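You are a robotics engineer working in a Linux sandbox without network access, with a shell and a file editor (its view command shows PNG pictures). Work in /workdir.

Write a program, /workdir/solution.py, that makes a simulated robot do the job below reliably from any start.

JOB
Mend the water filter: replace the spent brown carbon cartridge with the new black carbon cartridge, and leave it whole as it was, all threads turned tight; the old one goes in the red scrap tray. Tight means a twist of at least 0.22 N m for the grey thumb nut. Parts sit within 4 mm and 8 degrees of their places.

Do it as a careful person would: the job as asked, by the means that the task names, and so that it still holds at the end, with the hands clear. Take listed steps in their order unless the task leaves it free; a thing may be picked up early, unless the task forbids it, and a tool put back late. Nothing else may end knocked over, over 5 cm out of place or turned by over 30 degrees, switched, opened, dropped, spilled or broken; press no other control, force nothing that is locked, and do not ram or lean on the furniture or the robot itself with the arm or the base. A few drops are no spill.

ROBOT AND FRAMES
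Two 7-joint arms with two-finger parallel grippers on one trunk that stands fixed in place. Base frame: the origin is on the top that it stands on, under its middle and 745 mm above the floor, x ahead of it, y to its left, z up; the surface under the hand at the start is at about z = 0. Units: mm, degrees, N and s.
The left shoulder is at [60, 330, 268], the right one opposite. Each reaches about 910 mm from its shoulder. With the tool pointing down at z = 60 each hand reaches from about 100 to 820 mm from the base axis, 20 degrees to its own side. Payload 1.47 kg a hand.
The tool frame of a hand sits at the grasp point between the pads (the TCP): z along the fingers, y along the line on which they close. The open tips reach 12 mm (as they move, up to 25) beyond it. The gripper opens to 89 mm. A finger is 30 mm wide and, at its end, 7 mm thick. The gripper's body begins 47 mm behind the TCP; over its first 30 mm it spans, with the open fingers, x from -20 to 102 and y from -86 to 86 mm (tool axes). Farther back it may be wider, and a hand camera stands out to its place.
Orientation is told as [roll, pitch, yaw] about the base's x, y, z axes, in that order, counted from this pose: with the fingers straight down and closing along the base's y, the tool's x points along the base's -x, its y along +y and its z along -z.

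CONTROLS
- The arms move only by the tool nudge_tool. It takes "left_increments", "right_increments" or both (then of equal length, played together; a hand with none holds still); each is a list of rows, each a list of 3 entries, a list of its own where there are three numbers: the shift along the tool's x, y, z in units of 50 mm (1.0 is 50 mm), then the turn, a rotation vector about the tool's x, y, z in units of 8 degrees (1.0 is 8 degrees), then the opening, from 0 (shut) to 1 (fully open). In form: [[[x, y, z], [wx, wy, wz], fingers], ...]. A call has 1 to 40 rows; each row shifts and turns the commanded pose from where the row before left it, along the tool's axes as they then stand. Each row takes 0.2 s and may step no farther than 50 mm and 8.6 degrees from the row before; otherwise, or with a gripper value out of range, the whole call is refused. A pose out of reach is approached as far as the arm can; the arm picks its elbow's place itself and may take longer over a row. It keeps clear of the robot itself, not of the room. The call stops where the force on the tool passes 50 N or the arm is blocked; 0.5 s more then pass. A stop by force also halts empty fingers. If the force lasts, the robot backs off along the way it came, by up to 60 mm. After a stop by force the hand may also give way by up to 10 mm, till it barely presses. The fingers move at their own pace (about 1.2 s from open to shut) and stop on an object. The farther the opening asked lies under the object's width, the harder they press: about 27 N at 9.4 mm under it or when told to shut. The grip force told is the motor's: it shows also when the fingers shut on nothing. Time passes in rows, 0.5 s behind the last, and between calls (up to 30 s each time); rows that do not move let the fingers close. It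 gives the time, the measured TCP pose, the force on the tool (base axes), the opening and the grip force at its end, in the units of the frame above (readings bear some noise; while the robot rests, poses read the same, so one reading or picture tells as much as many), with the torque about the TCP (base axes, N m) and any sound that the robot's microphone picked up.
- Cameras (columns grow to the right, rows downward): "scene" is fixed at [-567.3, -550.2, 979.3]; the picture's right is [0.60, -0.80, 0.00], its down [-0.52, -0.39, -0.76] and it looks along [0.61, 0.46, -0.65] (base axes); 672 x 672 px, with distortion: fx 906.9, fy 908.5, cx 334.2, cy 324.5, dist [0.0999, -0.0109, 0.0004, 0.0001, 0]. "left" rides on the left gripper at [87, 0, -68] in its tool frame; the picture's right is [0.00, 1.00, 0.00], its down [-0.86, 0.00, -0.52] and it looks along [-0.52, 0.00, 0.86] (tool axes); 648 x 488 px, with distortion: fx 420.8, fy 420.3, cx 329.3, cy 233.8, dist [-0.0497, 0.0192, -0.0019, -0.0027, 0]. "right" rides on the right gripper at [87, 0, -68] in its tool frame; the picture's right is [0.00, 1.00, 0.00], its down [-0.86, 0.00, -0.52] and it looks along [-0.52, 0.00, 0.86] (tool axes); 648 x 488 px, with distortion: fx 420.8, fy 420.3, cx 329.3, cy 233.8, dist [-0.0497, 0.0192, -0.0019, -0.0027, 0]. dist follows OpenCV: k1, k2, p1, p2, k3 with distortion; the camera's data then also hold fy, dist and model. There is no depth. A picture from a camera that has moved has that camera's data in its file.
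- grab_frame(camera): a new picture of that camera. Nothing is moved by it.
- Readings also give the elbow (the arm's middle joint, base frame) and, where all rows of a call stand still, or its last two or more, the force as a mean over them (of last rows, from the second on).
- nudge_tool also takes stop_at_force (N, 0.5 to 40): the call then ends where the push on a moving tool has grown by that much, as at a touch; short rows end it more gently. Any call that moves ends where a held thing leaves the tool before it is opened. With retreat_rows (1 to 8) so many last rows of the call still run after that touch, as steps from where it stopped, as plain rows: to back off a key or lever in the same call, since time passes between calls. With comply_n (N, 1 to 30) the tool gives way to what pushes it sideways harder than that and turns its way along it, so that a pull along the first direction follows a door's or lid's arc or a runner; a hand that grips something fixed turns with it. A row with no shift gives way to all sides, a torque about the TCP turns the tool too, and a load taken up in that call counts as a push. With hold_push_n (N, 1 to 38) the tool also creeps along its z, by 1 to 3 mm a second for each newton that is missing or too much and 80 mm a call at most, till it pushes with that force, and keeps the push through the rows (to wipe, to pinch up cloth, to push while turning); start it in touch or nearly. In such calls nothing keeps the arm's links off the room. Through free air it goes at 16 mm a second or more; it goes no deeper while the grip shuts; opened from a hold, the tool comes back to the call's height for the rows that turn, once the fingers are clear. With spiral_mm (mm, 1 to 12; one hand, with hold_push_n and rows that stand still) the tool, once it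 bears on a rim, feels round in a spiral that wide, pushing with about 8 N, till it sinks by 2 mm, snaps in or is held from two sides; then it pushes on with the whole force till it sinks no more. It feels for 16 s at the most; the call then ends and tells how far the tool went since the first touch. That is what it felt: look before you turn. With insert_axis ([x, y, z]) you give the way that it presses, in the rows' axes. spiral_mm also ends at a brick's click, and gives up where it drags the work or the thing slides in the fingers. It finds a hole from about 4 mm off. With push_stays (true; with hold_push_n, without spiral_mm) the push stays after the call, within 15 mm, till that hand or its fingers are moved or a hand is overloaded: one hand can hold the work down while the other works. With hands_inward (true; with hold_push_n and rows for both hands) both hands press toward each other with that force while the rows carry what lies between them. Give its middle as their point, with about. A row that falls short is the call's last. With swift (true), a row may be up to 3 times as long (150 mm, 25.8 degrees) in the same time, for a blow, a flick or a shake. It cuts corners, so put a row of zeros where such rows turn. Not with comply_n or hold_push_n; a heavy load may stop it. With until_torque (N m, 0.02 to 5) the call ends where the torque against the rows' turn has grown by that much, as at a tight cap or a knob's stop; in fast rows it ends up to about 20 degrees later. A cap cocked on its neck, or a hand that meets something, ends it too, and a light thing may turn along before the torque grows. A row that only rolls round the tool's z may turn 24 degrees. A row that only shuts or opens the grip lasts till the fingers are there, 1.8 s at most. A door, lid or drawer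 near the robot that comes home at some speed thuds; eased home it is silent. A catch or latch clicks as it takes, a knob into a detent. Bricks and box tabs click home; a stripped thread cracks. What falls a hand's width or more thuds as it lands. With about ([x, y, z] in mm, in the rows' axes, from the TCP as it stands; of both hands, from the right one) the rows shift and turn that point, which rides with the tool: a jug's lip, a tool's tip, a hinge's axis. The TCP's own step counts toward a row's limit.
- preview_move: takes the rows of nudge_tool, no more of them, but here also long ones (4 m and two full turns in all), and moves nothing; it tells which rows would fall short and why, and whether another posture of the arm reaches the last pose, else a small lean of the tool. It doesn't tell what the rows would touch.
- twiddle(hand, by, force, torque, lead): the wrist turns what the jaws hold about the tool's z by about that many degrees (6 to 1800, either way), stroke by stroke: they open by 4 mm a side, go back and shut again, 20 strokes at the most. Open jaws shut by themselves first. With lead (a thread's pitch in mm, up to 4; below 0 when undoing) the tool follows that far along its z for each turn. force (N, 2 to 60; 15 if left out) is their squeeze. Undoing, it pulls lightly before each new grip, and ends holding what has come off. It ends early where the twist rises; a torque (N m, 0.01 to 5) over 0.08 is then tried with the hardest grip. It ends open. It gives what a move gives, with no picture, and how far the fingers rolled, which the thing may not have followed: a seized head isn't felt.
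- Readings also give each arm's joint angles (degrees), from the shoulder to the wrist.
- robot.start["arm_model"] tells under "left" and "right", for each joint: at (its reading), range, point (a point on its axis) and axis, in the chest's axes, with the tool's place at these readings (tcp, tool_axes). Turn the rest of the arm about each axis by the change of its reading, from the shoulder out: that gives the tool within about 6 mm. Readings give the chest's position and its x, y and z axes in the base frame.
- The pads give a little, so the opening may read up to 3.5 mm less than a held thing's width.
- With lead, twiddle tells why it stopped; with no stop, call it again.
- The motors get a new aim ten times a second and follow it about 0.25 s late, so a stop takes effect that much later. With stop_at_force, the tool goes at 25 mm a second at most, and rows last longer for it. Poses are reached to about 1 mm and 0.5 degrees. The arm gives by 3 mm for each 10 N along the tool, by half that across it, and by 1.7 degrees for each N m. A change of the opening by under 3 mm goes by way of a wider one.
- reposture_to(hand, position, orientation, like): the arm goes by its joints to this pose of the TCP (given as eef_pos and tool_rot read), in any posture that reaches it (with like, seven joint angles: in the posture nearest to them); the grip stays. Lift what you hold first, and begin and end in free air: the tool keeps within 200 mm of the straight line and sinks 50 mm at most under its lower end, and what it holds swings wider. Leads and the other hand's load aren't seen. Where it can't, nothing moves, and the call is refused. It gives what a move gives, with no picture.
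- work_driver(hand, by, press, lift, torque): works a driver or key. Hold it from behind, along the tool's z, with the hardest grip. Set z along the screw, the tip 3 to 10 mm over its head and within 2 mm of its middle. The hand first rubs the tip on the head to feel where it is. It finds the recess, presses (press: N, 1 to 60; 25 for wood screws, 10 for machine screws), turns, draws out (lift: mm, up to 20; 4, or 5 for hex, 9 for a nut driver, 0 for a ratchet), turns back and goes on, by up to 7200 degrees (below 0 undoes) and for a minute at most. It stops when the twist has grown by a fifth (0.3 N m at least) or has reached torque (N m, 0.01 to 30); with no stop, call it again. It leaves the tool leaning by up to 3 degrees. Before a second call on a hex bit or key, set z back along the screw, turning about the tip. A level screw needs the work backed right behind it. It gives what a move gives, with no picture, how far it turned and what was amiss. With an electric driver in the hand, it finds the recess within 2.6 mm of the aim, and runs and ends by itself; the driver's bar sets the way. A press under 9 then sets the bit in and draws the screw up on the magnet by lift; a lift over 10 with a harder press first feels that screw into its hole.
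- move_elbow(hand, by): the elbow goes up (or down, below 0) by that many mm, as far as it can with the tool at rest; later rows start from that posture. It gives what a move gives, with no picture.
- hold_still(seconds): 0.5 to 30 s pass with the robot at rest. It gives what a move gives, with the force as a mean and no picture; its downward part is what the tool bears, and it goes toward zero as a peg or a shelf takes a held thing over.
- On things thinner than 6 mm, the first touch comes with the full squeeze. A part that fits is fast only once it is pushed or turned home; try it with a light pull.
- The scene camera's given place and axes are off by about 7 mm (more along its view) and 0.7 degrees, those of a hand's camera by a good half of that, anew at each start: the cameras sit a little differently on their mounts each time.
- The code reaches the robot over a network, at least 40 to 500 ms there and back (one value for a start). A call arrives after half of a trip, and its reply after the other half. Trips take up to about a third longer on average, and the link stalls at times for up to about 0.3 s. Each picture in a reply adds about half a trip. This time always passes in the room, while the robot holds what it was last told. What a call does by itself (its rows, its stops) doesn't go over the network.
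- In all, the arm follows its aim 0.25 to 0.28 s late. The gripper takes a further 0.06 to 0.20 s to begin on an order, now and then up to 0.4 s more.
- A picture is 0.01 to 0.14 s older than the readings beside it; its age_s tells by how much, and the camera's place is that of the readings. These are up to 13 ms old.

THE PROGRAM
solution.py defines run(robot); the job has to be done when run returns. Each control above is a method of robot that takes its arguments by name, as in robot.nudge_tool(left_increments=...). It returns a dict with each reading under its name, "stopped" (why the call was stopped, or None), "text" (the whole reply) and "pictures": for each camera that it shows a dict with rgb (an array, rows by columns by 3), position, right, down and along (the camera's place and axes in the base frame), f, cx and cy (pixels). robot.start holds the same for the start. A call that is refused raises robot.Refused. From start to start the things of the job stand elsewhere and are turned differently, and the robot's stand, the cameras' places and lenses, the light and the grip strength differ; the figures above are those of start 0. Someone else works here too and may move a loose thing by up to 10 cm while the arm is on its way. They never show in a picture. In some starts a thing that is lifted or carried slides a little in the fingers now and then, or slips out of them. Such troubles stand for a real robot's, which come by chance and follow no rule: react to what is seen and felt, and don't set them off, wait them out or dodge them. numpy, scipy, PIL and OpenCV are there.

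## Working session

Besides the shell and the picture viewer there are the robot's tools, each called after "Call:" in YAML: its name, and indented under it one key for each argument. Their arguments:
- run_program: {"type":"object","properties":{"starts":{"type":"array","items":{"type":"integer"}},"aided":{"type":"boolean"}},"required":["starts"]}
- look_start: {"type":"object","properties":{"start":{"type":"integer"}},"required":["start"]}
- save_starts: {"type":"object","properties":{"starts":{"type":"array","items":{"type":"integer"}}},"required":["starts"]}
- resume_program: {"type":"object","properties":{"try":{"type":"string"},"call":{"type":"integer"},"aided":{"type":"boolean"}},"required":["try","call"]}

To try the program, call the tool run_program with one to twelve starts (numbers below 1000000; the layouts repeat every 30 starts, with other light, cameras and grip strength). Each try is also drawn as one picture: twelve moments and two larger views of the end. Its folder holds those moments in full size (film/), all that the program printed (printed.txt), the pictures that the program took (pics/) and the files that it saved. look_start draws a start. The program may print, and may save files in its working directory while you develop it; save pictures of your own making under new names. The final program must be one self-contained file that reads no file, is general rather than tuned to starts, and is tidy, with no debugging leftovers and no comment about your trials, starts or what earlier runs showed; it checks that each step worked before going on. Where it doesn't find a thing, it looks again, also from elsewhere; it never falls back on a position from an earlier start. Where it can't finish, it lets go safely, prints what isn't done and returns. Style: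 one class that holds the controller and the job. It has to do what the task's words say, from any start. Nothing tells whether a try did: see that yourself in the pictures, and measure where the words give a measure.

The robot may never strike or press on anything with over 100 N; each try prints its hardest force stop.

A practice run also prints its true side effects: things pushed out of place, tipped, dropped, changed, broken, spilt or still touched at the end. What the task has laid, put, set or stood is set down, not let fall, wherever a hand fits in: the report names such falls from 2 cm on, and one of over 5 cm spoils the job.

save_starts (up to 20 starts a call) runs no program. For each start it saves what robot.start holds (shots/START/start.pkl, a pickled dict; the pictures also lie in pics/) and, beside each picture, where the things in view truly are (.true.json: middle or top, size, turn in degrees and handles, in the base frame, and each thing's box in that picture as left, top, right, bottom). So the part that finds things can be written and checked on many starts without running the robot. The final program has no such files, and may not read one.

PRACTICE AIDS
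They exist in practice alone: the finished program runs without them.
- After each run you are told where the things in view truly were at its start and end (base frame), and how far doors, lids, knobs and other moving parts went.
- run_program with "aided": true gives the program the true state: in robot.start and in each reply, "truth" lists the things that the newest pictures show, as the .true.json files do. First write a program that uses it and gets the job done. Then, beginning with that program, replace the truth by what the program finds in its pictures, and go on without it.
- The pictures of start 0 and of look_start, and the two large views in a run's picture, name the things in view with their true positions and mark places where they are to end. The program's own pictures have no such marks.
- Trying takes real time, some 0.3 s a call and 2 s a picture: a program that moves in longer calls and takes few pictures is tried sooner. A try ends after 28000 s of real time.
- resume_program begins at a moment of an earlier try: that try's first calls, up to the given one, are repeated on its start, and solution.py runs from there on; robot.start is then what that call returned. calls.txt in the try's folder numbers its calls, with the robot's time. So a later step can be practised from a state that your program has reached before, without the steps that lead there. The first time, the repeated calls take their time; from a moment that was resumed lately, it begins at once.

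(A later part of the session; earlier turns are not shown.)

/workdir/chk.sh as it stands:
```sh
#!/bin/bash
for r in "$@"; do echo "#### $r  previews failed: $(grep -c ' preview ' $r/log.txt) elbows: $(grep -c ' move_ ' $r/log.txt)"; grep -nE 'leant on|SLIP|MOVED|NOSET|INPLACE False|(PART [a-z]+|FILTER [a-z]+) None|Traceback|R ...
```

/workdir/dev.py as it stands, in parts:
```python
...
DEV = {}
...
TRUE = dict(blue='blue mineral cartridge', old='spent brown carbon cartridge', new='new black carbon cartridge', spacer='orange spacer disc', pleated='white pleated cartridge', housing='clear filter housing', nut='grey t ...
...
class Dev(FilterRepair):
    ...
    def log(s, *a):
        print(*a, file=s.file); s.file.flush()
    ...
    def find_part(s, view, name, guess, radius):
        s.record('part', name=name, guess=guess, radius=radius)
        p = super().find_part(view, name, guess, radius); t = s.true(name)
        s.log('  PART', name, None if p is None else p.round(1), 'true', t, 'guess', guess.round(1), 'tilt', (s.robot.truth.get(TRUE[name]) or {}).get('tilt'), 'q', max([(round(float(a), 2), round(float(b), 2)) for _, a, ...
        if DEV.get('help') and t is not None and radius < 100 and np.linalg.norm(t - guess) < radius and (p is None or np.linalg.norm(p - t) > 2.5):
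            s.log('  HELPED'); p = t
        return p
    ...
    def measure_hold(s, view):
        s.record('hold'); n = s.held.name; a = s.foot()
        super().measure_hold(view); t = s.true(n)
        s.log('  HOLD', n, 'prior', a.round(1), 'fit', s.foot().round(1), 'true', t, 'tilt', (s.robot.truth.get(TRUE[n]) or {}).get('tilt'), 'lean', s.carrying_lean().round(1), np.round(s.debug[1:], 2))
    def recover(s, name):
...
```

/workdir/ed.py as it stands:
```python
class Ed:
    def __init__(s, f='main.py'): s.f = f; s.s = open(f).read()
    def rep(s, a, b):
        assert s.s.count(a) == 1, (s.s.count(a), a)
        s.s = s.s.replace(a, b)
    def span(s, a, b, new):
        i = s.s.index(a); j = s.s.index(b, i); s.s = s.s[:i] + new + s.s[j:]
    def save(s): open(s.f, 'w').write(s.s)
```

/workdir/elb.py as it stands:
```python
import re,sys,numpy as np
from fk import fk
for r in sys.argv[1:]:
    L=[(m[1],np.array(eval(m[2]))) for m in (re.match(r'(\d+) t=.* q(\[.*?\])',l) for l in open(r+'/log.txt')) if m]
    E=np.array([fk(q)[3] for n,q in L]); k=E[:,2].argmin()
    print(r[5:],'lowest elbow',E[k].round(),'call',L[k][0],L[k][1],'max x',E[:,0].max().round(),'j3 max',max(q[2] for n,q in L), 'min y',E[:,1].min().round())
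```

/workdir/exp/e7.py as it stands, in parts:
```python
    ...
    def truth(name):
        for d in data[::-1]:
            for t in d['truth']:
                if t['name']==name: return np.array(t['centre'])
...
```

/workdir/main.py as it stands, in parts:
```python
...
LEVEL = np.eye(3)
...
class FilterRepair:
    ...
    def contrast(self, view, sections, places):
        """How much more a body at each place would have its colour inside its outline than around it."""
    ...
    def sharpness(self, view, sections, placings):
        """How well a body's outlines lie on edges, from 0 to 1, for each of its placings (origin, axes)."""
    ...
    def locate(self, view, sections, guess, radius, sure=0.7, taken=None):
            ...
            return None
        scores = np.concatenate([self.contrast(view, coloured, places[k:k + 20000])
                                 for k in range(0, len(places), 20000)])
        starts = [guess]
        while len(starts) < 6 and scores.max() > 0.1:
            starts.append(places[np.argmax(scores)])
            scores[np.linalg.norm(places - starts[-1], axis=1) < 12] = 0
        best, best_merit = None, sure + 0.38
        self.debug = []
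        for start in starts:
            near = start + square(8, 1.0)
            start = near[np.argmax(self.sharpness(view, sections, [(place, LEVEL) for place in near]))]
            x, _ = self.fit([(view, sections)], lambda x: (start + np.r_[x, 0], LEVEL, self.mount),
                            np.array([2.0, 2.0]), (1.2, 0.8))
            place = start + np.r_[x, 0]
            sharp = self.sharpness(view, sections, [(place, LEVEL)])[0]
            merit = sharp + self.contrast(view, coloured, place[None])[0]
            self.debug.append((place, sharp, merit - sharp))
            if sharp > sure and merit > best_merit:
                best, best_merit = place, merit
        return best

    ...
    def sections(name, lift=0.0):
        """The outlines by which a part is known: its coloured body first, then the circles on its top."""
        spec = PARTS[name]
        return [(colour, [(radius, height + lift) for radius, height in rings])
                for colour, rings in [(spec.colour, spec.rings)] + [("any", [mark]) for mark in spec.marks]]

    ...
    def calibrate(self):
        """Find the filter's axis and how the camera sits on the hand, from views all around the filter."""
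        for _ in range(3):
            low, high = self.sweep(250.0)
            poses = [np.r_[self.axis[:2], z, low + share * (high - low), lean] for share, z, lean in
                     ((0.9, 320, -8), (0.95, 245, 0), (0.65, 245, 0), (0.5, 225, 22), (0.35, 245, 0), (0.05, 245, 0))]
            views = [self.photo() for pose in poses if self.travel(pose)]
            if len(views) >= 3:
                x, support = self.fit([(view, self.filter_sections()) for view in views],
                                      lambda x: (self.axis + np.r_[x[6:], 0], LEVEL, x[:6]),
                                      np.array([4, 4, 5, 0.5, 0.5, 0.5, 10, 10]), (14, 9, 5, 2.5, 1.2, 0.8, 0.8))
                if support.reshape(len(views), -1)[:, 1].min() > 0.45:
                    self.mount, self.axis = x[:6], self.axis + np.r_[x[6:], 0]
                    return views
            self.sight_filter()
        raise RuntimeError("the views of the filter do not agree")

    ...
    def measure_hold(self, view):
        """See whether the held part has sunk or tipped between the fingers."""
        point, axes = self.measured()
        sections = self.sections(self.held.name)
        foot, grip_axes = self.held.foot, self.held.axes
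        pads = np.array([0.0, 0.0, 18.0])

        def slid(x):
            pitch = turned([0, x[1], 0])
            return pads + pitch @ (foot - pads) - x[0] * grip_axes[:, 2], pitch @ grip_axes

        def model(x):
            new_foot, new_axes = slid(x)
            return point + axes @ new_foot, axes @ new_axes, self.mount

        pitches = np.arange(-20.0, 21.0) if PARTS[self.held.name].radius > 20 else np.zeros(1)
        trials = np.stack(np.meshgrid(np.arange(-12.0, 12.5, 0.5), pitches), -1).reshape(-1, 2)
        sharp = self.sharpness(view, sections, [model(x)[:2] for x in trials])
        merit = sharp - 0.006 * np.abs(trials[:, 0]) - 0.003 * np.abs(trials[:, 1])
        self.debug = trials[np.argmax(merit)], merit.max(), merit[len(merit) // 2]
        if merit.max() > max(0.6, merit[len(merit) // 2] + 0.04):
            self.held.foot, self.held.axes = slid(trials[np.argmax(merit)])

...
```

Call:
run_program:
  starts: [18,121,122,123,124,125,126,127,128,129,130,131]
  aided: true

```text
start 18: the program ran to its end; ended at 645 s after 408 calls; force stops 0; side effects: none; picture: runs/032_start18/film.png
truly, at the start (base frame, mm): water filter base middle [196.0, -6.0, 91.0], turned -53.0 degrees; blue mineral cartridge middle [187.0, -13.0, 47.0], turned -53.0 degrees; new black carbon cartridge middle [48.0, -196.0, 15.0], turned 140.0 degrees; orange spacer disc middle [187.0, -13.0, 98.0], turned -53.0 degrees; white pleated cartridge middle [187.0, -13.0, 119.0], turned -53.0 degrees; clear filter housing middle [187.0, -13.0, 94.0], turned -53.0 degrees; grey thumb nut middle [187.0, -13.0, 163.0], turned -53.0 degrees; yellow end cap middle [187.0, -13.0, 180.0], turned -53.0 degrees; spent brown carbon cartridge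 middle [187.0, -13.0, 77.0], turned -53.0 degrees; purifier scrap top [214.0, 219.0, 4.0], turned -107.0 degrees; water filter leaflet middle [439.0, 86.0, 133.0], turned -92.0 degrees; green tray middle [228.0, -217.0, 6.0], turned -104.0 degrees; red scrap tray middle [214.0, 219.0, 6.0], turned -107.0 degrees
truly, at the end (base frame, mm): water filter base middle [196.0, -6.0, 91.0], turned -53.0 degrees; blue mineral cartridge middle [187.0, -13.0, 47.0], turned -53.0 degrees; new black carbon cartridge middle [186.0, -13.0, 77.0], turned 24.0 degrees; orange spacer disc middle [186.0, -12.0, 98.0], turned -55.0 degrees; white pleated cartridge middle [187.0, -12.0, 119.0], turned -44.0 degrees; clear filter housing middle [187.0, -13.0, 94.0], turned -53.0 degrees; grey thumb nut middle [187.0, -13.0, 163.0], turned -64.0 degrees; yellow end cap middle [187.0, -13.0, 180.0], turned -73.0 degrees; spent brown carbon cartridge middle [213.0, 221.0, 19.0], turned -138.0 degrees; purifier scrap top [214.0, 219.0, 4.0], turned -107.0 degrees; water filter leaflet middle [439.0, 86.0, 133.0], turned -92.0 degrees; green tray middle [228.0, -217.0, 6.0], turned -104.0 degrees; red scrap tray middle [214.0, 219.0, 6.0], turned -107.0 degrees
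The filter is mended.

start 121: the program ran to its end; ended at 724 s after 470 calls; force stops 0; side effects: none; picture: runs/032_start121/film.png
truly, at the start (base frame, mm): water filter base middle [216.0, -37.0, 91.0], turned -78.0 degrees; blue mineral cartridge middle [205.0, -39.0, 47.0], turned -78.0 degrees; new black carbon cartridge middle [232.0, -242.0, 19.0], turned 91.0 degrees; orange spacer disc middle [205.0, -39.0, 98.0], turned -78.0 degrees; white pleated cartridge middle [205.0, -39.0, 119.0], turned -78.0 degrees; clear filter housing middle [205.0, -39.0, 94.0], turned -78.0 degrees; grey thumb nut middle [205.0, -39.0, 163.0], turned -78.0 degrees; yellow end cap middle [205.0, -39.0, 180.0], turned -78.0 degrees; spent brown carbon cartridge middle [205.0, -39.0, 77.0], turned -78.0 degrees; water filter leaflet middle [469.0, 9.0, 133.0], turned -87.0 degrees; green tray middle [232.0, -242.0, 6.0], turned -89.0 degrees; red scrap tray middle [261.0, 190.0, 6.0], turned -90.0 degrees
truly, at the end (base frame, mm): water filter base middle [217.0, -38.0, 91.0], turned -78.0 degrees; blue mineral cartridge middle [206.0, -40.0, 47.0], turned -78.0 degrees; new black carbon cartridge middle [206.0, -40.0, 77.0], turned 178.0 degrees; orange spacer disc middle [206.0, -39.0, 98.0], turned -97.0 degrees; white pleated cartridge middle [206.0, -41.0, 119.0], turned -74.0 degrees; clear filter housing middle [206.0, -40.0, 94.0], turned -79.0 degrees; grey thumb nut middle [206.0, -40.0, 163.0], turned -86.0 degrees; yellow end cap middle [206.0, -40.0, 180.0], turned -76.0 degrees; water filter leaflet middle [469.0, 9.0, 133.0], turned -87.0 degrees; green tray middle [232.0, -242.0, 6.0], turned -89.0 degrees; red scrap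 tray middle [261.0, 190.0, 6.0], turned -90.0 degrees
the thumb nut slipped out of the fingers
the thumb nut slipped out of the fingers
The filter is mended.

start 122: the program ran to its end; ended at 670 s after 430 calls; force stops 0; side effects: none; picture: runs/032_start122/film.png
truly, at the start (base frame, mm): water filter base middle [191.0, -83.0, 91.0], turned -70.0 degrees; blue mineral cartridge middle [180.0, -87.0, 47.0], turned -70.0 degrees; new black carbon cartridge middle [284.0, -329.0, 19.0], turned 143.0 degrees; orange spacer disc middle [180.0, -87.0, 98.0], turned -70.0 degrees; white pleated cartridge middle [180.0, -87.0, 119.0], turned -70.0 degrees; clear filter housing middle [180.0, -87.0, 94.0], turned -70.0 degrees; grey thumb nut middle [180.0, -87.0, 163.0], turned -70.0 degrees; yellow end cap middle [180.0, -87.0, 180.0], turned -70.0 degrees; spent brown carbon cartridge middle [180.0, -87.0, 77.0], turned -70.0 degrees; purifier scrap top [265.0, 188.0, 4.0], turned -92.0 degrees; water filter leaflet middle [478.0, -5.0, 133.0], turned -94.0 degrees; green tray middle [250.0, -311.0, 6.0], turned -77.0 degrees; red scrap tray middle [265.0, 188.0, 6.0], turned -92.0 degrees
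truly, at the end (base frame, mm): water filter base middle [191.0, -83.0, 91.0], turned -70.0 degrees; blue mineral cartridge middle [180.0, -87.0, 47.0], turned -70.0 degrees; new black carbon cartridge middle [181.0, -86.0, 77.0], turned -43.0 degrees; orange spacer disc middle [179.0, -87.0, 98.0], turned -70.0 degrees; clear filter housing middle [181.0, -87.0, 94.0], turned -71.0 degrees; grey thumb nut middle [180.0, -87.0, 163.0], turned -143.0 degrees; yellow end cap middle [180.0, -87.0, 180.0], turned -71.0 degrees; spent brown carbon cartridge middle [264.0, 188.0, 19.0], turned 44.0 degrees; purifier scrap top [265.0, 188.0, 4.0], turned -92.0 degrees; green tray middle [250.0, -311.0, 6.0], turned -77.0 degrees; water filter leaflet middle [478.0, -5.0, 133.0], turned -94.0 degrees; red scrap tray middle [265.0, 188.0, 6.0], turned -92.0 degrees
The filter is mended.

start 123: the program ran to its end; ended at 588 s after 413 calls; force stops 0; side effects: none; picture: runs/032_start123/film.png
truly, at the start (base frame, mm): water filter base middle [190.0, 53.0, 91.0], turned -108.0 degrees; blue mineral cartridge middle [179.0, 56.0, 47.0], turned -108.0 degrees; new black carbon cartridge middle [99.0, -97.0, 15.0], turned -18.0 degrees; orange spacer disc middle [179.0, 56.0, 98.0], turned -108.0 degrees; white pleated cartridge middle [179.0, 56.0, 119.0], turned -108.0 degrees; clear filter housing middle [179.0, 56.0, 94.0], turned -108.0 degrees; grey thumb nut middle [179.0, 56.0, 163.0], turned -108.0 degrees; yellow end cap middle [179.0, 56.0, 180.0], turned -108.0 degrees; spent brown carbon cartridge middle [179.0, 56.0, 77.0], turned -108.0 degrees; purifier scrap top [261.0, 240.0, 4.0], turned -90.0 degrees; water filter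 leaflet middle [474.0, 107.0, 133.0], turned -99.0 degrees; red scrap tray middle [261.0, 240.0, 6.0], turned -90.0 degrees; green tray middle [261.0, -218.0, 6.0], turned -96.0 degrees
truly, at the end (base frame, mm): water filter base middle [190.0, 53.0, 91.0], turned -108.0 degrees; blue mineral cartridge middle [179.0, 57.0, 47.0], turned -108.0 degrees; new black carbon cartridge middle [180.0, 57.0, 77.0], turned 144.0 degrees; orange spacer disc middle [179.0, 57.0, 98.0], turned -97.0 degrees; white pleated cartridge middle [179.0, 57.0, 119.0], turned -108.0 degrees; clear filter housing middle [179.0, 56.0, 94.0], turned -108.0 degrees; grey thumb nut middle [179.0, 56.0, 163.0], turned -118.0 degrees; yellow end cap middle [179.0, 56.0, 180.0], turned -119.0 degrees; spent brown carbon cartridge middle [259.0, 240.0, 19.0], turned 48.0 degrees; red scrap tray middle [261.0, 240.0, 6.0], turned -90.0 degrees; water filter leaflet middle [474.0, 107.0, 133.0], turned -99.0 degrees; green tray middle [261.0, -218.0, 6.0], turned -96.0 degrees
The filter is mended.

start 124: the program ran to its end; ended at 583 s after 399 calls; force stops 0; side effects: none; picture: runs/032_start124/film.png
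truly, at the start (base frame, mm): water filter base middle [218.0, -26.0, 91.0], turned -59.0 degrees; blue mineral cartridge middle [208.0, -31.0, 47.0], turned -59.0 degrees; orange spacer disc middle [208.0, -31.0, 98.0], turned -59.0 degrees; white pleated cartridge middle [208.0, -31.0, 119.0], turned -59.0 degrees; clear filter housing middle [208.0, -31.0, 94.0], turned -59.0 degrees; grey thumb nut middle [208.0, -31.0, 163.0], turned -59.0 degrees; yellow end cap middle [208.0, -31.0, 180.0], turned -59.0 degrees; spent brown carbon cartridge middle [208.0, -31.0, 77.0], turned -59.0 degrees; purifier scrap top [265.0, 175.0, 4.0], turned -116.0 degrees; water filter leaflet middle [498.0, 16.0, 133.0], turned -90.0 degrees; green tray middle [262.0, -268.0, 6.0], turned -101.0 degrees; red scrap tray middle [265.0, 175.0, 6.0], turned -116.0 degrees
truly, at the end (base frame, mm): water filter base middle [219.0, -26.0, 91.0], turned -59.0 degrees; blue mineral cartridge middle [209.0, -31.0, 47.0], turned -59.0 degrees; new black carbon cartridge middle [209.0, -31.0, 77.0], turned 179.0 degrees; orange spacer disc middle [209.0, -31.0, 98.0], turned -59.0 degrees; clear filter housing middle [210.0, -32.0, 94.0], turned -59.0 degrees; grey thumb nut middle [209.0, -32.0, 163.0], turned -72.0 degrees; yellow end cap middle [209.0, -32.0, 180.0], turned -62.0 degrees; spent brown carbon cartridge middle [265.0, 177.0, 19.0], turned 101.0 degrees; purifier scrap top [265.0, 175.0, 4.0], turned -116.0 degrees; red scrap tray middle [265.0, 175.0, 6.0], turned -116.0 degrees; water filter leaflet middle [498.0, 16.0, 133.0], turned -90.0 degrees; green tray middle [262.0, -268.0, 6.0], turned -101.0 degrees
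The filter is mended.

start 125: the program ran to its end; ended at 613 s after 430 calls; force stops 0; side effects: none; picture: runs/032_start125/film.png
truly, at the start (base frame, mm): water filter base middle [170.0, 11.0, 91.0], turned -157.0 degrees; blue mineral cartridge middle [166.0, 22.0, 47.0], turned -157.0 degrees; new black carbon cartridge middle [283.0, -292.0, 19.0], turned -30.0 degrees; clear filter housing middle [166.0, 22.0, 94.0], turned -157.0 degrees; grey thumb nut middle [166.0, 22.0, 163.0], turned -157.0 degrees; yellow end cap middle [166.0, 22.0, 180.0], turned -157.0 degrees; spent brown carbon cartridge middle [166.0, 22.0, 77.0], turned -157.0 degrees; purifier scrap top [274.0, 239.0, 4.0], turned -101.0 degrees; water filter leaflet middle [495.0, 50.0, 133.0], turned -90.0 degrees; red scrap tray middle [274.0, 239.0, 6.0], turned -101.0 degrees; green tray middle [252.0, -262.0, 6.0], turned -88.0 degrees
truly, at the end (base frame, mm): water filter base middle [170.0, 11.0, 91.0], turned -157.0 degrees; blue mineral cartridge middle [166.0, 22.0, 47.0], turned -157.0 degrees; new black carbon cartridge middle [166.0, 22.0, 77.0], turned 33.0 degrees; orange spacer disc middle [165.0, 21.0, 98.0], turned -8.0 degrees; clear filter housing middle [166.0, 21.0, 94.0], turned -152.0 degrees; grey thumb nut middle [166.0, 22.0, 163.0], turned 116.0 degrees; yellow end cap middle [166.0, 22.0, 180.0], turned -154.0 degrees; spent brown carbon cartridge middle [274.0, 239.0, 19.0], turned 69.0 degrees; purifier scrap top [274.0, 239.0, 4.0], turned -101.0 degrees; red scrap tray middle [274.0, 239.0, 6.0], turned -101.0 degrees; water filter leaflet middle [495.0, 50.0, 133.0], turned -90.0 degrees; green tray middle [252.0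, -262.0, 6.0], turned -88.0 degrees
The filter is mended.

start 126: the program ran to its end; ended at 618 s after 400 calls; force stops 0; side effects: none; picture: runs/032_start126/film.png
truly, at the start (base frame, mm): water filter base middle [239.0, -119.0, 91.0], turned -106.0 degrees; blue mineral cartridge middle [228.0, -116.0, 47.0], turned -106.0 degrees; new black carbon cartridge middle [205.0, -312.0, 19.0], turned 147.0 degrees; orange spacer disc middle [228.0, -116.0, 98.0], turned -106.0 degrees; white pleated cartridge middle [228.0, -116.0, 119.0], turned -106.0 degrees; clear filter housing middle [228.0, -116.0, 94.0], turned -106.0 degrees; grey thumb nut middle [228.0, -116.0, 163.0], turned -106.0 degrees; yellow end cap middle [228.0, -116.0, 180.0], turned -106.0 degrees; spent brown carbon cartridge middle [228.0, -116.0, 77.0], turned -106.0 degrees; purifier scrap top [265.0, 148.0, 4.0], turned -103.0 degrees; water filter leaflet middle [495.0, -86.0, 133.0], turned -99.0 degrees; red scrap tray middle [265.0, 148.0, 6.0], turned -103.0 degrees; green tray middle [238.0, -302.0, 6.0], turned -89.0 degrees
truly, at the end (base frame, mm): water filter base middle [238.0, -120.0, 91.0], turned -105.0 degrees; blue mineral cartridge middle [227.0, -117.0, 47.0], turned -105.0 degrees; new black carbon cartridge middle [228.0, -117.0, 77.0], turned -92.0 degrees; orange spacer disc middle [228.0, -117.0, 98.0], turned -119.0 degrees; white pleated cartridge middle [228.0, -116.0, 119.0], turned -104.0 degrees; clear filter housing middle [226.0, -117.0, 94.0], turned -111.0 degrees; grey thumb nut middle [227.0, -117.0, 163.0], turned -127.0 degrees; yellow end cap middle [227.0, -117.0, 180.0], turned -93.0 degrees; spent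 brown carbon cartridge middle [264.0, 149.0, 19.0], turned 129.0 degrees; purifier scrap top [265.0, 148.0, 4.0], turned -103.0 degrees; green tray middle [238.0, -302.0, 6.0], turned -89.0 degrees; water filter leaflet middle [495.0, -86.0, 133.0], turned -99.0 degrees; red scrap tray middle [265.0, 148.0, 6.0], turned -103.0 degrees
The filter is mended.

start 127: the program ran to its end; ended at 663 s after 454 calls; force stops 0; side effects: none; picture: runs/032_start127/film.png
truly, at the start (base frame, mm): water filter base middle [195.0, -65.0, 91.0], turned -95.0 degrees; blue mineral cartridge middle [183.0, -64.0, 47.0], turned -95.0 degrees; new black carbon cartridge middle [167.0, -194.0, 15.0], turned 8.0 degrees; orange spacer disc middle [183.0, -64.0, 98.0], turned -95.0 degrees; white pleated cartridge middle [183.0, -64.0, 119.0], turned -95.0 degrees; clear filter housing middle [183.0, -64.0, 94.0], turned -95.0 degrees; grey thumb nut middle [183.0, -64.0, 163.0], turned -95.0 degrees; yellow end cap middle [183.0, -64.0, 180.0], turned -95.0 degrees; spent brown carbon cartridge middle [183.0, -64.0, 77.0], turned -95.0 degrees; purifier scrap top [265.0, 156.0, 4.0], turned -97.0 degrees; water filter leaflet middle [499.0, 15.0, 133.0], turned -94.0 degrees; red scrap tray middle [265.0, 156.0, 6.0], turned -97.0 degrees; green tray middle [252.0, -260.0, 6.0], turned -98.0 degrees
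truly, at the end (base frame, mm): water filter base middle [194.0, -68.0, 91.0], turned -98.0 degrees; blue mineral cartridge middle [183.0, -66.0, 47.0], turned -98.0 degrees; new black carbon cartridge middle [183.0, -66.0, 77.0], turned 157.0 degrees; orange spacer disc middle [183.0, -67.0, 98.0], turned -109.0 degrees; white pleated cartridge middle [183.0, -66.0, 119.0], turned -98.0 degrees; clear filter housing middle [182.0, -67.0, 94.0], turned -99.0 degrees; grey thumb nut middle [183.0, -66.0, 163.0], turned 138.0 degrees; yellow end cap middle [183.0, -66.0, 180.0], turned -96.0 degrees; spent brown carbon cartridge middle [263.0, 156.0, 19.0], turned -32.0 degrees; green tray middle [252.0, -260.0, 6.0], turned -98.0 degrees; red scrap tray middle [265.0, 156.0, 6.0], turned -97.0 degrees; water filter leaflet middle [499.0, 15.0, 133.0], turned -94.0 degrees
The filter is mended.

start 128: the program ran to its end; ended at 628 s after 414 calls; force stops 0; side effects: none; picture: runs/032_start128/film.png
truly, at the start (base frame, mm): water filter base middle [195.0, 9.0, 91.0], turned -60.0 degrees; blue mineral cartridge middle [185.0, 4.0, 47.0], turned -60.0 degrees; new black carbon cartridge middle [296.0, -239.0, 19.0], turned -77.0 degrees; orange spacer disc middle [185.0, 4.0, 98.0], turned -60.0 degrees; white pleated cartridge middle [185.0, 4.0, 119.0], turned -60.0 degrees; clear filter housing middle [185.0, 4.0, 94.0], turned -60.0 degrees; grey thumb nut middle [185.0, 4.0, 163.0], turned -60.0 degrees; yellow end cap middle [185.0, 4.0, 180.0], turned -60.0 degrees; spent brown carbon cartridge middle [185.0, 4.0, 77.0], turned -60.0 degrees; purifier scrap top [261.0, 221.0, 4.0], turned -84.0 degrees; water filter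 leaflet middle [478.0, 70.0, 133.0], turned -83.0 degrees; red scrap tray middle [261.0, 221.0, 6.0], turned -84.0 degrees; green tray middle [261.0, -219.0, 6.0], turned -88.0 degrees
truly, at the end (base frame, mm): water filter base middle [195.0, 9.0, 91.0], turned -59.0 degrees; blue mineral cartridge middle [185.0, 3.0, 47.0], turned -59.0 degrees; new black carbon cartridge middle [185.0, 4.0, 77.0], turned 53.0 degrees; orange spacer disc middle [185.0, 4.0, 98.0], turned -38.0 degrees; white pleated cartridge middle [186.0, 3.0, 119.0], turned -59.0 degrees; clear filter housing middle [185.0, 4.0, 94.0], turned -99.0 degrees; grey thumb nut middle [185.0, 3.0, 163.0], turned -75.0 degrees; yellow end cap middle [185.0, 3.0, 181.0], turned -50.0 degrees; spent brown carbon cartridge middle [242.0, 221.0, 19.0], turned 105.0 degrees; purifier scrap top [261.0, 221.0, 4.0], turned -84.0 degrees; water filter leaflet middle [478.0, 70.0, 133.0], turned -83.0 degrees; red scrap tray middle [261.0, 221.0, 6.0], turned -84.0 degrees; green tray middle [261.0, -219.0, 6.0], turned -88.0 degrees
The filter is mended.

start 129: the program ran to its end; ended at 703 s after 488 calls; force stops 0; side effects: none; picture: runs/032_start129/film.png
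truly, at the start (base frame, mm): water filter base middle [192.0, 68.0, 91.0], turned -108.0 degrees; blue mineral cartridge middle [181.0, 72.0, 47.0], turned -108.0 degrees; new black carbon cartridge middle [210.0, -76.0, 15.0], turned -54.0 degrees; orange spacer disc middle [181.0, 72.0, 98.0], turned -108.0 degrees; white pleated cartridge middle [181.0, 72.0, 119.0], turned -108.0 degrees; clear filter housing middle [181.0, 72.0, 94.0], turned -108.0 degrees; grey thumb nut middle [181.0, 72.0, 163.0], turned -108.0 degrees; yellow end cap middle [181.0, 72.0, 180.0], turned -108.0 degrees; spent brown carbon cartridge middle [181.0, 72.0, 77.0], turned -108.0 degrees; purifier scrap top [230.0, 283.0, 4.0], turned -100.0 degrees; water filter leaflet middle [442.0, 80.0, 133.0], turned -96.0 degrees; red scrap tray middle [230.0, 283.0, 6.0], turned -100.0 degrees
truly, at the end (base frame, mm): water filter base middle [192.0, 68.0, 91.0], turned -108.0 degrees; blue mineral cartridge middle [182.0, 72.0, 47.0], turned -108.0 degrees; new black carbon cartridge middle [181.0, 72.0, 77.0], turned 159.0 degrees; orange spacer disc middle [182.0, 71.0, 98.0], turned -108.0 degrees; white pleated cartridge middle [181.0, 71.0, 119.0], turned -107.0 degrees; clear filter housing middle [182.0, 71.0, 94.0], turned -108.0 degrees; grey thumb nut middle [181.0, 72.0, 163.0], turned -118.0 degrees; yellow end cap middle [181.0, 72.0, 180.0], turned -31.0 degrees; spent brown carbon cartridge middle [229.0, 284.0, 19.0], turned 63.0 degrees; purifier scrap top [230.0, 283.0, 4.0], turned -100.0 degrees; water filter leaflet middle [442.0, 80.0, 133.0], turned -96.0 degrees; red scrap tray middle [230.0, 283.0, 6.0], turned -100.0 degrees; green tray middle [175.0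, -215.0, 6.0], turned -84.0 degrees
The filter is mended.

start 130: the program ran to its end; ended at 118 s after 103 calls; force stops 0; side effects: none; picture: runs/032_start130/film.png
truly, at the start (base frame, mm): water filter base middle [142.0, 36.0, 91.0], turned -84.0 degrees; blue mineral cartridge middle [130.0, 35.0, 47.0], turned -84.0 degrees; new black carbon cartridge middle [164.0, -138.0, 15.0], turned 112.0 degrees; orange spacer disc middle [130.0, 35.0, 98.0], turned -84.0 degrees; white pleated cartridge middle [130.0, 35.0, 119.0], turned -84.0 degrees; clear filter housing middle [130.0, 35.0, 94.0], turned -84.0 degrees; grey thumb nut middle [130.0, 35.0, 163.0], turned -84.0 degrees; yellow end cap middle [130.0, 35.0, 180.0], turned -84.0 degrees; spent brown carbon cartridge middle [130.0, 35.0, 77.0], turned -84.0 degrees; purifier scrap top [271.0, 282.0, 4.0], turned -86.0 degrees; water filter leaflet middle [502.0, 33.0, 133.0], turned -91.0 degrees; red scrap tray middle [271.0, 282.0, 6.0], turned -86.0 degrees
truly, at the end (base frame, mm): water filter base middle [142.0, 36.0, 91.0], turned -84.0 degrees; blue mineral cartridge middle [130.0, 35.0, 47.0], turned -84.0 degrees; new black carbon cartridge middle [164.0, -138.0, 15.0], turned 112.0 degrees; orange spacer disc middle [130.0, 35.0, 98.0], turned -84.0 degrees; white pleated cartridge middle [130.0, 35.0, 119.0], turned -84.0 degrees; clear filter housing middle [130.0, 35.0, 94.0], turned -84.0 degrees; grey thumb nut middle [130.0, 35.0, 163.0], turned -84.0 degrees; yellow end cap middle [130.0, 35.0, 180.0], turned -84.0 degrees; spent brown carbon cartridge middle [130.0, 35.0, 77.0], turned -84.0 degrees; purifier scrap top [271.0, 282.0, 4.0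], turned -86.0 degrees; green tray middle [274.0, -180.0, 6.0], turned -96.0 degrees; red scrap tray middle [271.0, 282.0, 6.0], turned -86.0 degrees; water filter leaflet middle [502.0, 33.0, 133.0], turned -91.0 degrees
Stopped: the views of the filter do not agree. Not done: take off the end cap; take off the thumb nut; take off the housing; take off the white cartridge; take off the orange spacer; put the brown cartridge in the red tray; fit the black cartridge; fit the orange spacer; fit the white cartridge; fit the housing; fit the thumb nut; fit the end cap.

start 131: the program ran to its end; ended at 619 s after 424 calls; force stops 0; side effects: none; picture: runs/032_start131/film.png
truly, at the start (base frame, mm): water filter base middle [141.0, -124.0, 91.0], turned -79.0 degrees; blue mineral cartridge middle [130.0, -126.0, 47.0], turned -79.0 degrees; new black carbon cartridge middle [201.0, -285.0, 19.0], turned -86.0 degrees; orange spacer disc middle [130.0, -126.0, 98.0], turned -79.0 degrees; white pleated cartridge middle [130.0, -126.0, 119.0], turned -79.0 degrees; clear filter housing middle [130.0, -126.0, 94.0], turned -79.0 degrees; grey thumb nut middle [130.0, -126.0, 163.0], turned -79.0 degrees; yellow end cap middle [130.0, -126.0, 180.0], turned -79.0 degrees; spent brown carbon cartridge middle [130.0, -126.0, 77.0], turned -79.0 degrees; water filter leaflet middle [492.0, -18.0, 133.0], turned -91.0 degrees; red scrap tray middle [264.0, 150.0, 6.0], turned -93.0 degrees; green tray middle [234.0, -310.0, 6.0], turned -92.0 degrees
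truly, at the end (base frame, mm): water filter base middle [140.0, -125.0, 91.0], turned -80.0 degrees; blue mineral cartridge middle [129.0, -127.0, 47.0], turned -80.0 degrees; new black carbon cartridge middle [129.0, -127.0, 77.0], turned 76.0 degrees; orange spacer disc middle [129.0, -126.0, 98.0], turned -78.0 degrees; white pleated cartridge middle [129.0, -127.0, 119.0], turned -99.0 degrees; clear filter housing middle [129.0, -126.0, 94.0], turned -89.0 degrees; grey thumb nut middle [129.0, -127.0, 163.0], turned -99.0 degrees; yellow end cap middle [129.0, -127.0, 180.0], turned -80.0 degrees; spent brown carbon cartridge middle [262.0, 151.0, 19.0], turned -83.0 degrees; purifier scrap top [264.0, 150.0, 4.0], turned -93.0 degrees; green tray middle [234.0, -310.0, 6.0], turned -92.0 degrees; red scrap tray middle [264.0, 150.0, 6.0], turned -93.0 degrees; water filter leaflet middle [492.0, -18.0, 133.0], turned -91.0 degrees
The filter is mended.
```

```bash
cd /workdir && grep -n "fit\|FILTER\|preview\|  to \|photo" runs/032_start130/log.txt | cut -c1-230 | head -70; ls runs/032_start130/pics | head -40
```

```text
7:7 photo
10:10 photo
13:13 photo
16:17 photo
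19:21 photo
23:26 photo
27:31 photo
30:35 photo
33:39 photo
34:   fit [-3.7   0.36  2.22 -0.01  0.09 -0.39  1.31 -3.35] [0.95, 0.92, 0.61, 1.0, 0.84, 0.53, 0.95, 0.84, 0.59, 0.86, 0.39, 0.34, 0.92, 0.84, 0.36, 0.98, 0.8, 0.47]
37:43 photo
38:  FILTER cap [130.4  30.9   0. ] blue [130.  35.  32.] base [142.0, 36.0, 91.0] -84.0
41:47 photo
44:51 photo
47:55 photo
50:59 photo
54:64 photo
58:69 photo
59:   fit [-4.24  0.07  2.08 -0.09  0.26 -0.67 -0.26  3.58] [0.95, 0.94, 0.58, 1.0, 0.84, 0.56, 1.0, 0.83, 0.61, 0.91, 0.38, 0.31, 0.7, 0.8, 0.42, 0.98, 0.8, 0.5]
62:73 photo
63:  FILTER cap [130.1  30.9   0. ] blue [130.  35.  32.] base [142.0, 36.0, 91.0] -84.0
66:77 photo
69:81 photo
72:85 photo
75:89 photo
78:93 photo
81:97 photo
82:   fit [-3.43  0.27  2.25 -0.03  0.01 -0.31  0.1   3.54] [0.89, 0.97, 0.61, 1.0, 0.83, 0.52, 0.98, 0.86, 0.62, 0.89, 0.41, 0.41, 0.83, 0.83, 0.39, 1.0, 0.83, 0.5]
85:101 photo
86:  FILTER cap [130.4  31.2   0. ] blue [130.  35.  32.] base [142.0, 36.0, 91.0] -84.0
000_left.json
000_left.png
000_right.json
000_right.png
000_scene.json
000_scene.png
008_right.json
008_right.png
012_right.json
012_right.png
016_right.json
016_right.png
020_right.json
020_right.png
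025_right.json
025_right.png
031_right.json
031_right.png
037_right.json
037_right.png
042_right.json
042_right.png
047_right.json
047_right.png
051_right.json
051_right.png
056_right.json
056_right.png
060_right.json
060_right.png
065_right.json
065_right.png
069_right.json
069_right.png
076_right.json
076_right.png
082_right.json
082_right.png
086_right.json
086_right.png
```

```bash
cd /workdir && python3 - <<'EOF'
import cv2,numpy as np
ims=[cv2.imread('runs/032_start130/pics/%03d_right.png'%k) for k in (20,25,31,37,42,47)]
cv2.imwrite('t.png',cv2.resize(np.vstack([np.hstack(ims[:3]),np.hstack(ims[3:])]),None,fx=.7,fy=.7))
EOF
grep -h "   fit \[" runs/0[23]*/log.txt | python3 -c "
import sys,re,ast,numpy as np
R=[]
for l in sys.stdin:
    s=l[l.rindex('['):]; a=np.array(ast.literal_eval(s.strip()))
    if len(a)>=9 and len(a)%3==0: a=a.reshape(-1,3); R.append([len(a),a[:,1].min(),np.median(a[:,1]),np.median(a[:,0]),a[:,0].min(),np.median(a[:,2])])
R=np.array(R); print(len(R)); print(np.percentile(R,[0,3,10,50],axis=0).round(2))"
```

```text
Traceback (most recent call last):
  File "<string>", line 5, in <module>
    s=l[l.rindex('['):]; a=np.array(ast.literal_eval(s.strip()))
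                                    ~~~~~~~~~~~~~~~~^^^^^^^^^^^
SyntaxError: unmatched ']'
```

View /workdir/t.png

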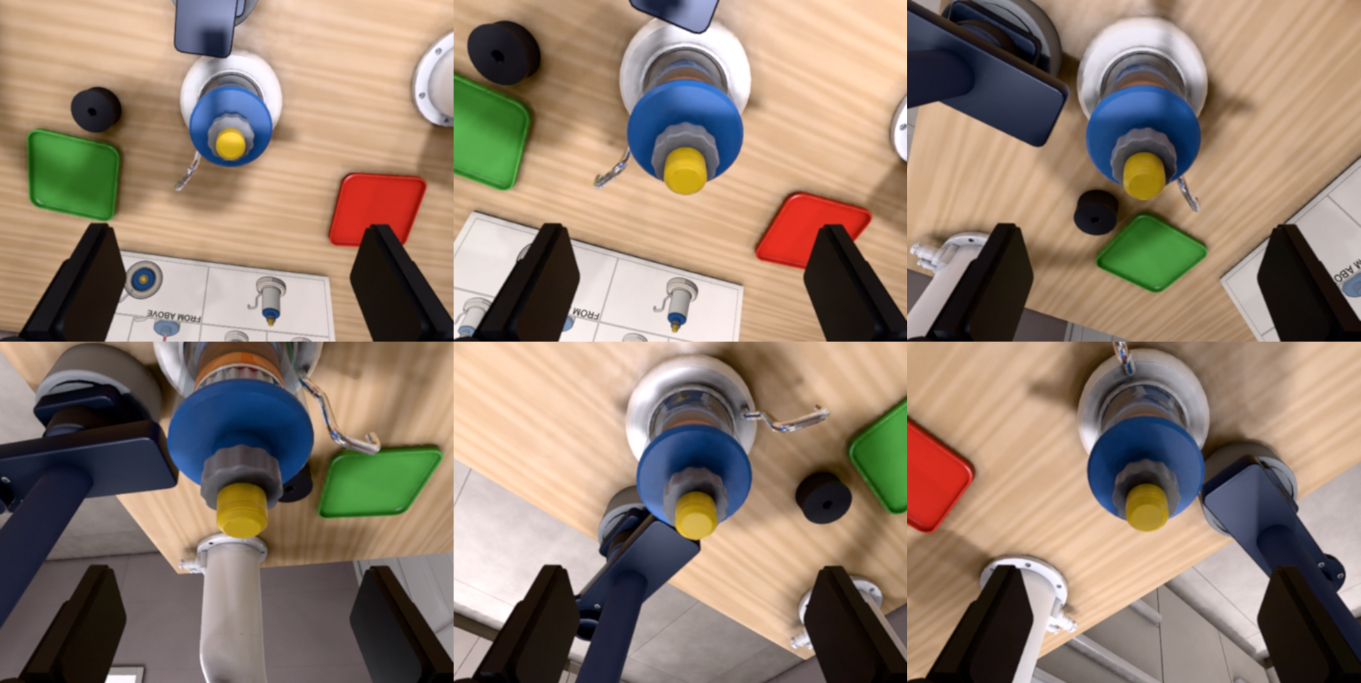

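```bash
cd /workdir && cat > t17.py <<'EOF'
import glob,ast,numpy as np
R=[];N=[]
for f in sorted(glob.glob('runs/0[123]*/log.txt')):
    for l in open(f):
        if l.startswith('   fit ['):
            try: a=np.array(ast.literal_eval(l[l.index(']')+1:].strip())).ravel(); x=np.array(l[l.index('[')+1:l.index(']')].split(),float)
            except Exception: continue
            if len(x)==8 and len(a)%3==0:
                a=a.reshape(-1,3); R.append([len(a),a[:,1].min(),np.sort(a[:,1])[1],np.median(a[:,1]),a[:,0].min(),np.median(a[:,0]),np.median(a[:,2])]); N.append((f[5:-8],a[:,1],x))
R=np.array(R); print(len(R)); print(np.percentile(R,[0,3,10,50],axis=0).round(2))
for k in np.argsort(R[:,1])[:12]: print(*N[k])
EOF
python3 t17.py
```

```text
110
[[5.   0.38 0.73 0.8  0.69 0.88 0.44]
 [6.   0.44 0.76 0.8  0.71 0.91 0.46]
 [6.   0.48 0.78 0.82 0.81 0.93 0.48]
 [6.   0.56 0.8  0.84 0.89 0.95 0.52]]
032_start130 [0.94 0.84 0.83 0.38 0.8  0.8 ] [-4.24  0.07  2.08 -0.09  0.26 -0.67 -0.26  3.58]
032_start130 [0.92 0.84 0.84 0.39 0.84 0.8 ] [-3.7   0.36  2.22 -0.01  0.09 -0.39  1.31 -3.35]
032_start130 [0.97 0.83 0.86 0.41 0.83 0.83] [-3.43  0.27  2.25 -0.03  0.01 -0.31  0.1   3.54]
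031_start21 [0.94 0.81 0.78 0.44 0.86 0.84] [-2.6  -1.15  7.24 -0.15  0.22 -0.45  1.6   1.96]
030_start16 [0.92 0.8  0.8  0.44 0.81 0.84] [-3.89 -0.06  1.65  0.47 -0.36 -0.17 -2.87 -5.18]
019_start41 [1.   0.86 0.88 0.47 0.86 0.86] [2.11 2.8  2.64 0.56 0.38 0.   1.14 6.6 ]
031_start18 [1.   0.8  0.8  0.47 0.86 0.88] [ 0.9   1.57 -3.39 -0.29  0.44  0.17  3.01  1.97]
019_start49 [0.89 0.78 0.8  0.48 0.84 0.84] [-2.98  0.33  5.52  0.23 -0.06  0.24 -1.53 -0.82]
023_start5 [0.98 0.83 0.84 0.48 0.86 0.83] [-0.67  0.55  2.54  0.22  0.23 -0.12  0.28  1.85]
030_start13 [0.95 0.84 0.78 0.48 0.84 0.8 ] [ 2.11  1.37  7.71  0.45 -0.34 -0.14  1.24  0.91]
021_start63 [0.95 0.8  0.84 0.48 0.88 0.84] [ 3.23  2.27 -0.9   0.12  0.19  0.19  2.46  4.36]
019_start63 [0.97 0.8  0.81 0.48 0.88 0.84] [ 2.48  1.95 -0.84  0.04  0.44 -0.12  2.47  4.38]
```

```bash
cd /workdir && python3 - <<'EOF'
from ed import Ed
e=Ed('main.py')
e.rep('''                if support.reshape(len(views), -1)[:, 1].min() > 0.45:
''','''                lid = support.reshape(len(views), -1)[:, 1]
                if np.median(lid) > 0.6 and lid.min() > 0.2:
''')
e.save()
EOF
cat > t18.py <<'EOF'
import glob,ast,re,sys,numpy as np,collections
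Q=collections.defaultdict(list); C=collections.Counter(); S=[]
for f in sorted(glob.glob(sys.argv[1]+'/log.txt')):
    for l in open(f):
        m=re.match(r'  PART (\w+) (None|\[.*?\]) true (None|\[.*?\]) guess (\[.*?\]).* q (None|\(.*\))',l)
        if m:
            n,p,t,g,q=m.groups(); v=lambda s: None if s=='None' else np.array(s[1:-1].split(),float)
            p,t,g=v(p),v(t),v(g); q=ast.literal_eval(q)
            if p is not None and q: Q[n].append((q[0],q[0]+q[1],f[5:-8],0 if t is None else np.linalg.norm(p-t)))
            elif p is None and t is not None and np.linalg.norm(t-g)<15: print('MISS',f[5:-8],l.strip()[:150])
        for k in ('NOSET','INPLACE False','None blue','TRAY None','SLIP','REFUSED','leant','MOVED'):
            if k in l: C[k]+=1; S.append((k,f[5:-8]))
for n,q in Q.items():
    a=np.array([(x[0],x[1],x[3]) for x in q]); print(n,len(q),'sharp',np.percentile(a[:,0],[0,5,50]).round(2),'merit',np.percentile(a[:,1],[0,5,50]).round(2),'err',np.percentile(a[:,2],[50,95,100]).round(1),min(q)[2])
print(C); print(collections.Counter(s for s in S if s[0] not in('TRAY None','SLIP')))
EOF
python3 t18.py 'runs/03[2]*'; ./chk.sh runs/032* | grep -v "fingers rolled" | cut -c1-170 | head -70
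```

```text
MISS 032_start127 PART new None true [ 167. -194.    0.] guess [ 166.4 -193.5    0. ] tilt 0 q (0.58, 0.87)
MISS 032_start127 PART new None true [ 167. -194.    0.] guess [ 166.9 -194.6    0. ] tilt 0 q (0.59, 0.88)
new 22 sharp [0.8  0.89 0.96] merit [1.18 1.45 1.76] err [0.6 1.4 2. ] 032_start129
cap 23 sharp [0.93 0.94 0.99] merit [1.67 1.91 1.97] err [0.5 0.9 0.9] 032_start129
nut 26 sharp [0.83 0.84 0.88] merit [1.37 1.5  1.62] err [0.4 1.  1.1] 032_start126
housing 22 sharp [0.91 0.92 0.98] merit [1.84 1.85 1.94] err [0.5 0.7 0.9] 032_start123
pleated 22 sharp [0.8  0.8  0.89] merit [1.32 1.35 1.49] err [0.5 1.3 1.3] 032_start123
spacer 23 sharp [0.85 0.86 0.89] merit [1.16 1.26 1.63] err [0.5 1.1 1.2] 032_start129
old 22 sharp [0.85 0.87 0.92] merit [1.51 1.57 1.83] err [0.5 1.  1. ] 032_start126
Counter({'TRAY None': 15, 'SLIP': 2, 'INPLACE False': 1, 'NOSET': 1})
Counter({('INPLACE False', '032_start122'): 1, ('NOSET', '032_start125'): 1})
#### runs/032_start121  previews failed: 0 elbows: 4
115: SLIP nut [ 90. 136. 69. 56. 0.]
143: SLIP nut [109. 106. 62. 84. -0.]
#### runs/032_start122  previews failed: 0 elbows: 7
251: INPLACE False
#### runs/032_start123  previews failed: 0 elbows: 8
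#### runs/032_start124  previews failed: 0 elbows: 4
#### runs/032_start125  previews failed: 0 elbows: 3
144: NOSET [ 232. -104. 0.] wood
272: PART spacer None true [ -6. -171. 0.] guess [ 87.6 -167.4 0. ] tilt 0 q (0.22,0.0)
276: PART spacer None true [ -6. -171. 0.] guess [ 87.6 -167.4 0. ] tilt 0 q (0.32,0.07)
#### runs/032_start126  previews failed: 0 elbows: 3
#### runs/032_start127  previews failed: 0 elbows: 4
241: PART new None true [ 167. -194. 0.] guess [ 166.4 -193.5 0. ] tilt 0 q (0.58,0.87)
250: PART new None true [ 167. -194. 0.] guess [ 166.9 -194.6 0. ] tilt 0 q (0.59,0.88)
369: PART nut None true [129. 154. 0.] guess [151.2 72.8 0. ] tilt 0 q (0.14,0.0)
373: PART nut None true [129. 154. 0.] guess [151.2 72.8 0. ] tilt 0 q (0.56,0.56)
#### runs/032_start128  previews failed: 0 elbows: 5
#### runs/032_start129  previews failed: 2 elbows: 8
431: PART cap None true [108. -27. 0.] guess [ 104. -104.3 0. ] tilt 0 q (0.16,0.0)
435: PART cap None true [108. -27. 0.] guess [ 104. -104.3 0. ] tilt 0 q (0.62,0.04)
#### runs/032_start130  previews failed: 0 elbows: 4
#### runs/032_start131  previews failed: 0 elbows: 5
#### runs/032_start18  previews failed: 0 elbows: 4
032_start121 lowest elbow [ -76. -521.  452.] call 367 [ 60 -61  25 167  23  73  -1] max x 167.0 j3 max 44 min y -543.0
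032_start122 lowest elbow [-170. -315.  456.] call 36 [  5 -58  42 146  35  85  86] max x 201.0 j3 max 42 min y -522.0
032_start123 lowest elbow [ 237. -195.  466.] call 216 [ 29  40  38 114  47  18  72] max x 237.0 j3 max 56 min y -374.0
032_start124 lowest elbow [ -66. -507.  472.] call 291 [ 60 -56  23 162  20  73 -19] max x 193.0 j3 max 49 min y -518.0
032_start125 lowest elbow [  74. -593.  408.] call 265 [ 91 -72 -10 174 -10  78 -80] max x 173.0 j3 max 51 min y -593.0
032_start126 lowest elbow [-175. -256.  435.] call 76 [ -8 -62  50 154  43  79  96] max x 208.0 j3 max 50 min y -509.0
032_start127 lowest elbow [-221. -356.  363.] call 238 [ 11 -80  32 168  32  90  55] max x 160.0 j3 max 38 min y -504.0
032_start128 lowest elbow [-151. -478.  417.] call 138 [ 42 -68  36 165  33  80  29] max x 190.0 j3 max 61 min y -531.0
032_start129 lowest elbow [-178. -413.  427.] call 417 [ 26 -66  34 150  30  92  54] max x 247.0 j3 max 65 min y -480.0
032_start130 lowest elbow [ -83. -331.  529.] call 37 [ 17 -34  52 132  28  72  97] max x 147.0 j3 max 52 min y -386.0
032_start131 lowest elbow [ 226. -541.  397.] call 76 [121 -72 -40 162 -38  85 -97] max x 230.0 j3 max 40 min y -553.0
032_start18 lowest elbow [ 186. -179.  492.] call 205 [ 43  32  28 119  49  20  76] max x 186.0 j3 max 37 min y -432.0
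```

```bash
cd /workdir && python3 - <<'EOF'
from ed import Ed
e=Ed('main.py')
e.rep("        self.debug = []\n","")
e.rep("            self.debug.append((place, sharp, merit - sharp))\n","")
e.rep("        self.debug = trials[np.argmax(merit)], merit.max(), merit[len(merit) // 2]\n","")
e.save()
d=Ed('dev.py')
d.span("        s.log('  PART', name","        if DEV.get('help') and t is not None and radius","""        at = p if p is not None else t
        q = None if at is None else (round(float(s.sharpness(view, s.sections(name), [(at, LEVEL)])[0]), 2), round(float(s.contrast(view, s.sections(name)[:1], at[None])[0]), 2))
        s.log('  PART', name, None if p is None else p.round(1), 'true', t, 'guess', guess.round(1), 'tilt', (s.robot.truth.get(TRUE[name]) or {}).get('tilt'), 'q', q)
""")
d.rep(", np.round(s.debug[1:], 2))",")")
d.save()
EOF
grep -n "debug" main.py dev.py drop.py; awk 'length>120{print FILENAME":"FNR": "length}' main.py; python3 -m pyflakes main.py 2>&1 | head; grep -n "#" main.py; python3 - <<'EOF'
import ast,re
src=open('/workdir/main.py').read(); t=ast.parse(src)
names=[n.name for n in ast.walk(t) if isinstance(n,ast.FunctionDef)]+[x.id for n in t.body if isinstance(n,ast.Assign) for x in n.targets]
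print([n for n in names if len(re.findall(r'\b'+n+r'\b',src))<2])
EOF
cp main.py solution.py
```

```text
python3.13: No module named pyflakes
200:    # ---------------------------------------------------------------- moving
317:    # ---------------------------------------------------------------- keeping clear
535:    # ---------------------------------------------------------------- seeing
935:    # ---------------------------------------------------------------- handling
1162:    # ---------------------------------------------------------------- the thumb nut
1241:    # ---------------------------------------------------------------- fallen parts
1551:    # ---------------------------------------------------------------- the job
['__init__']
```

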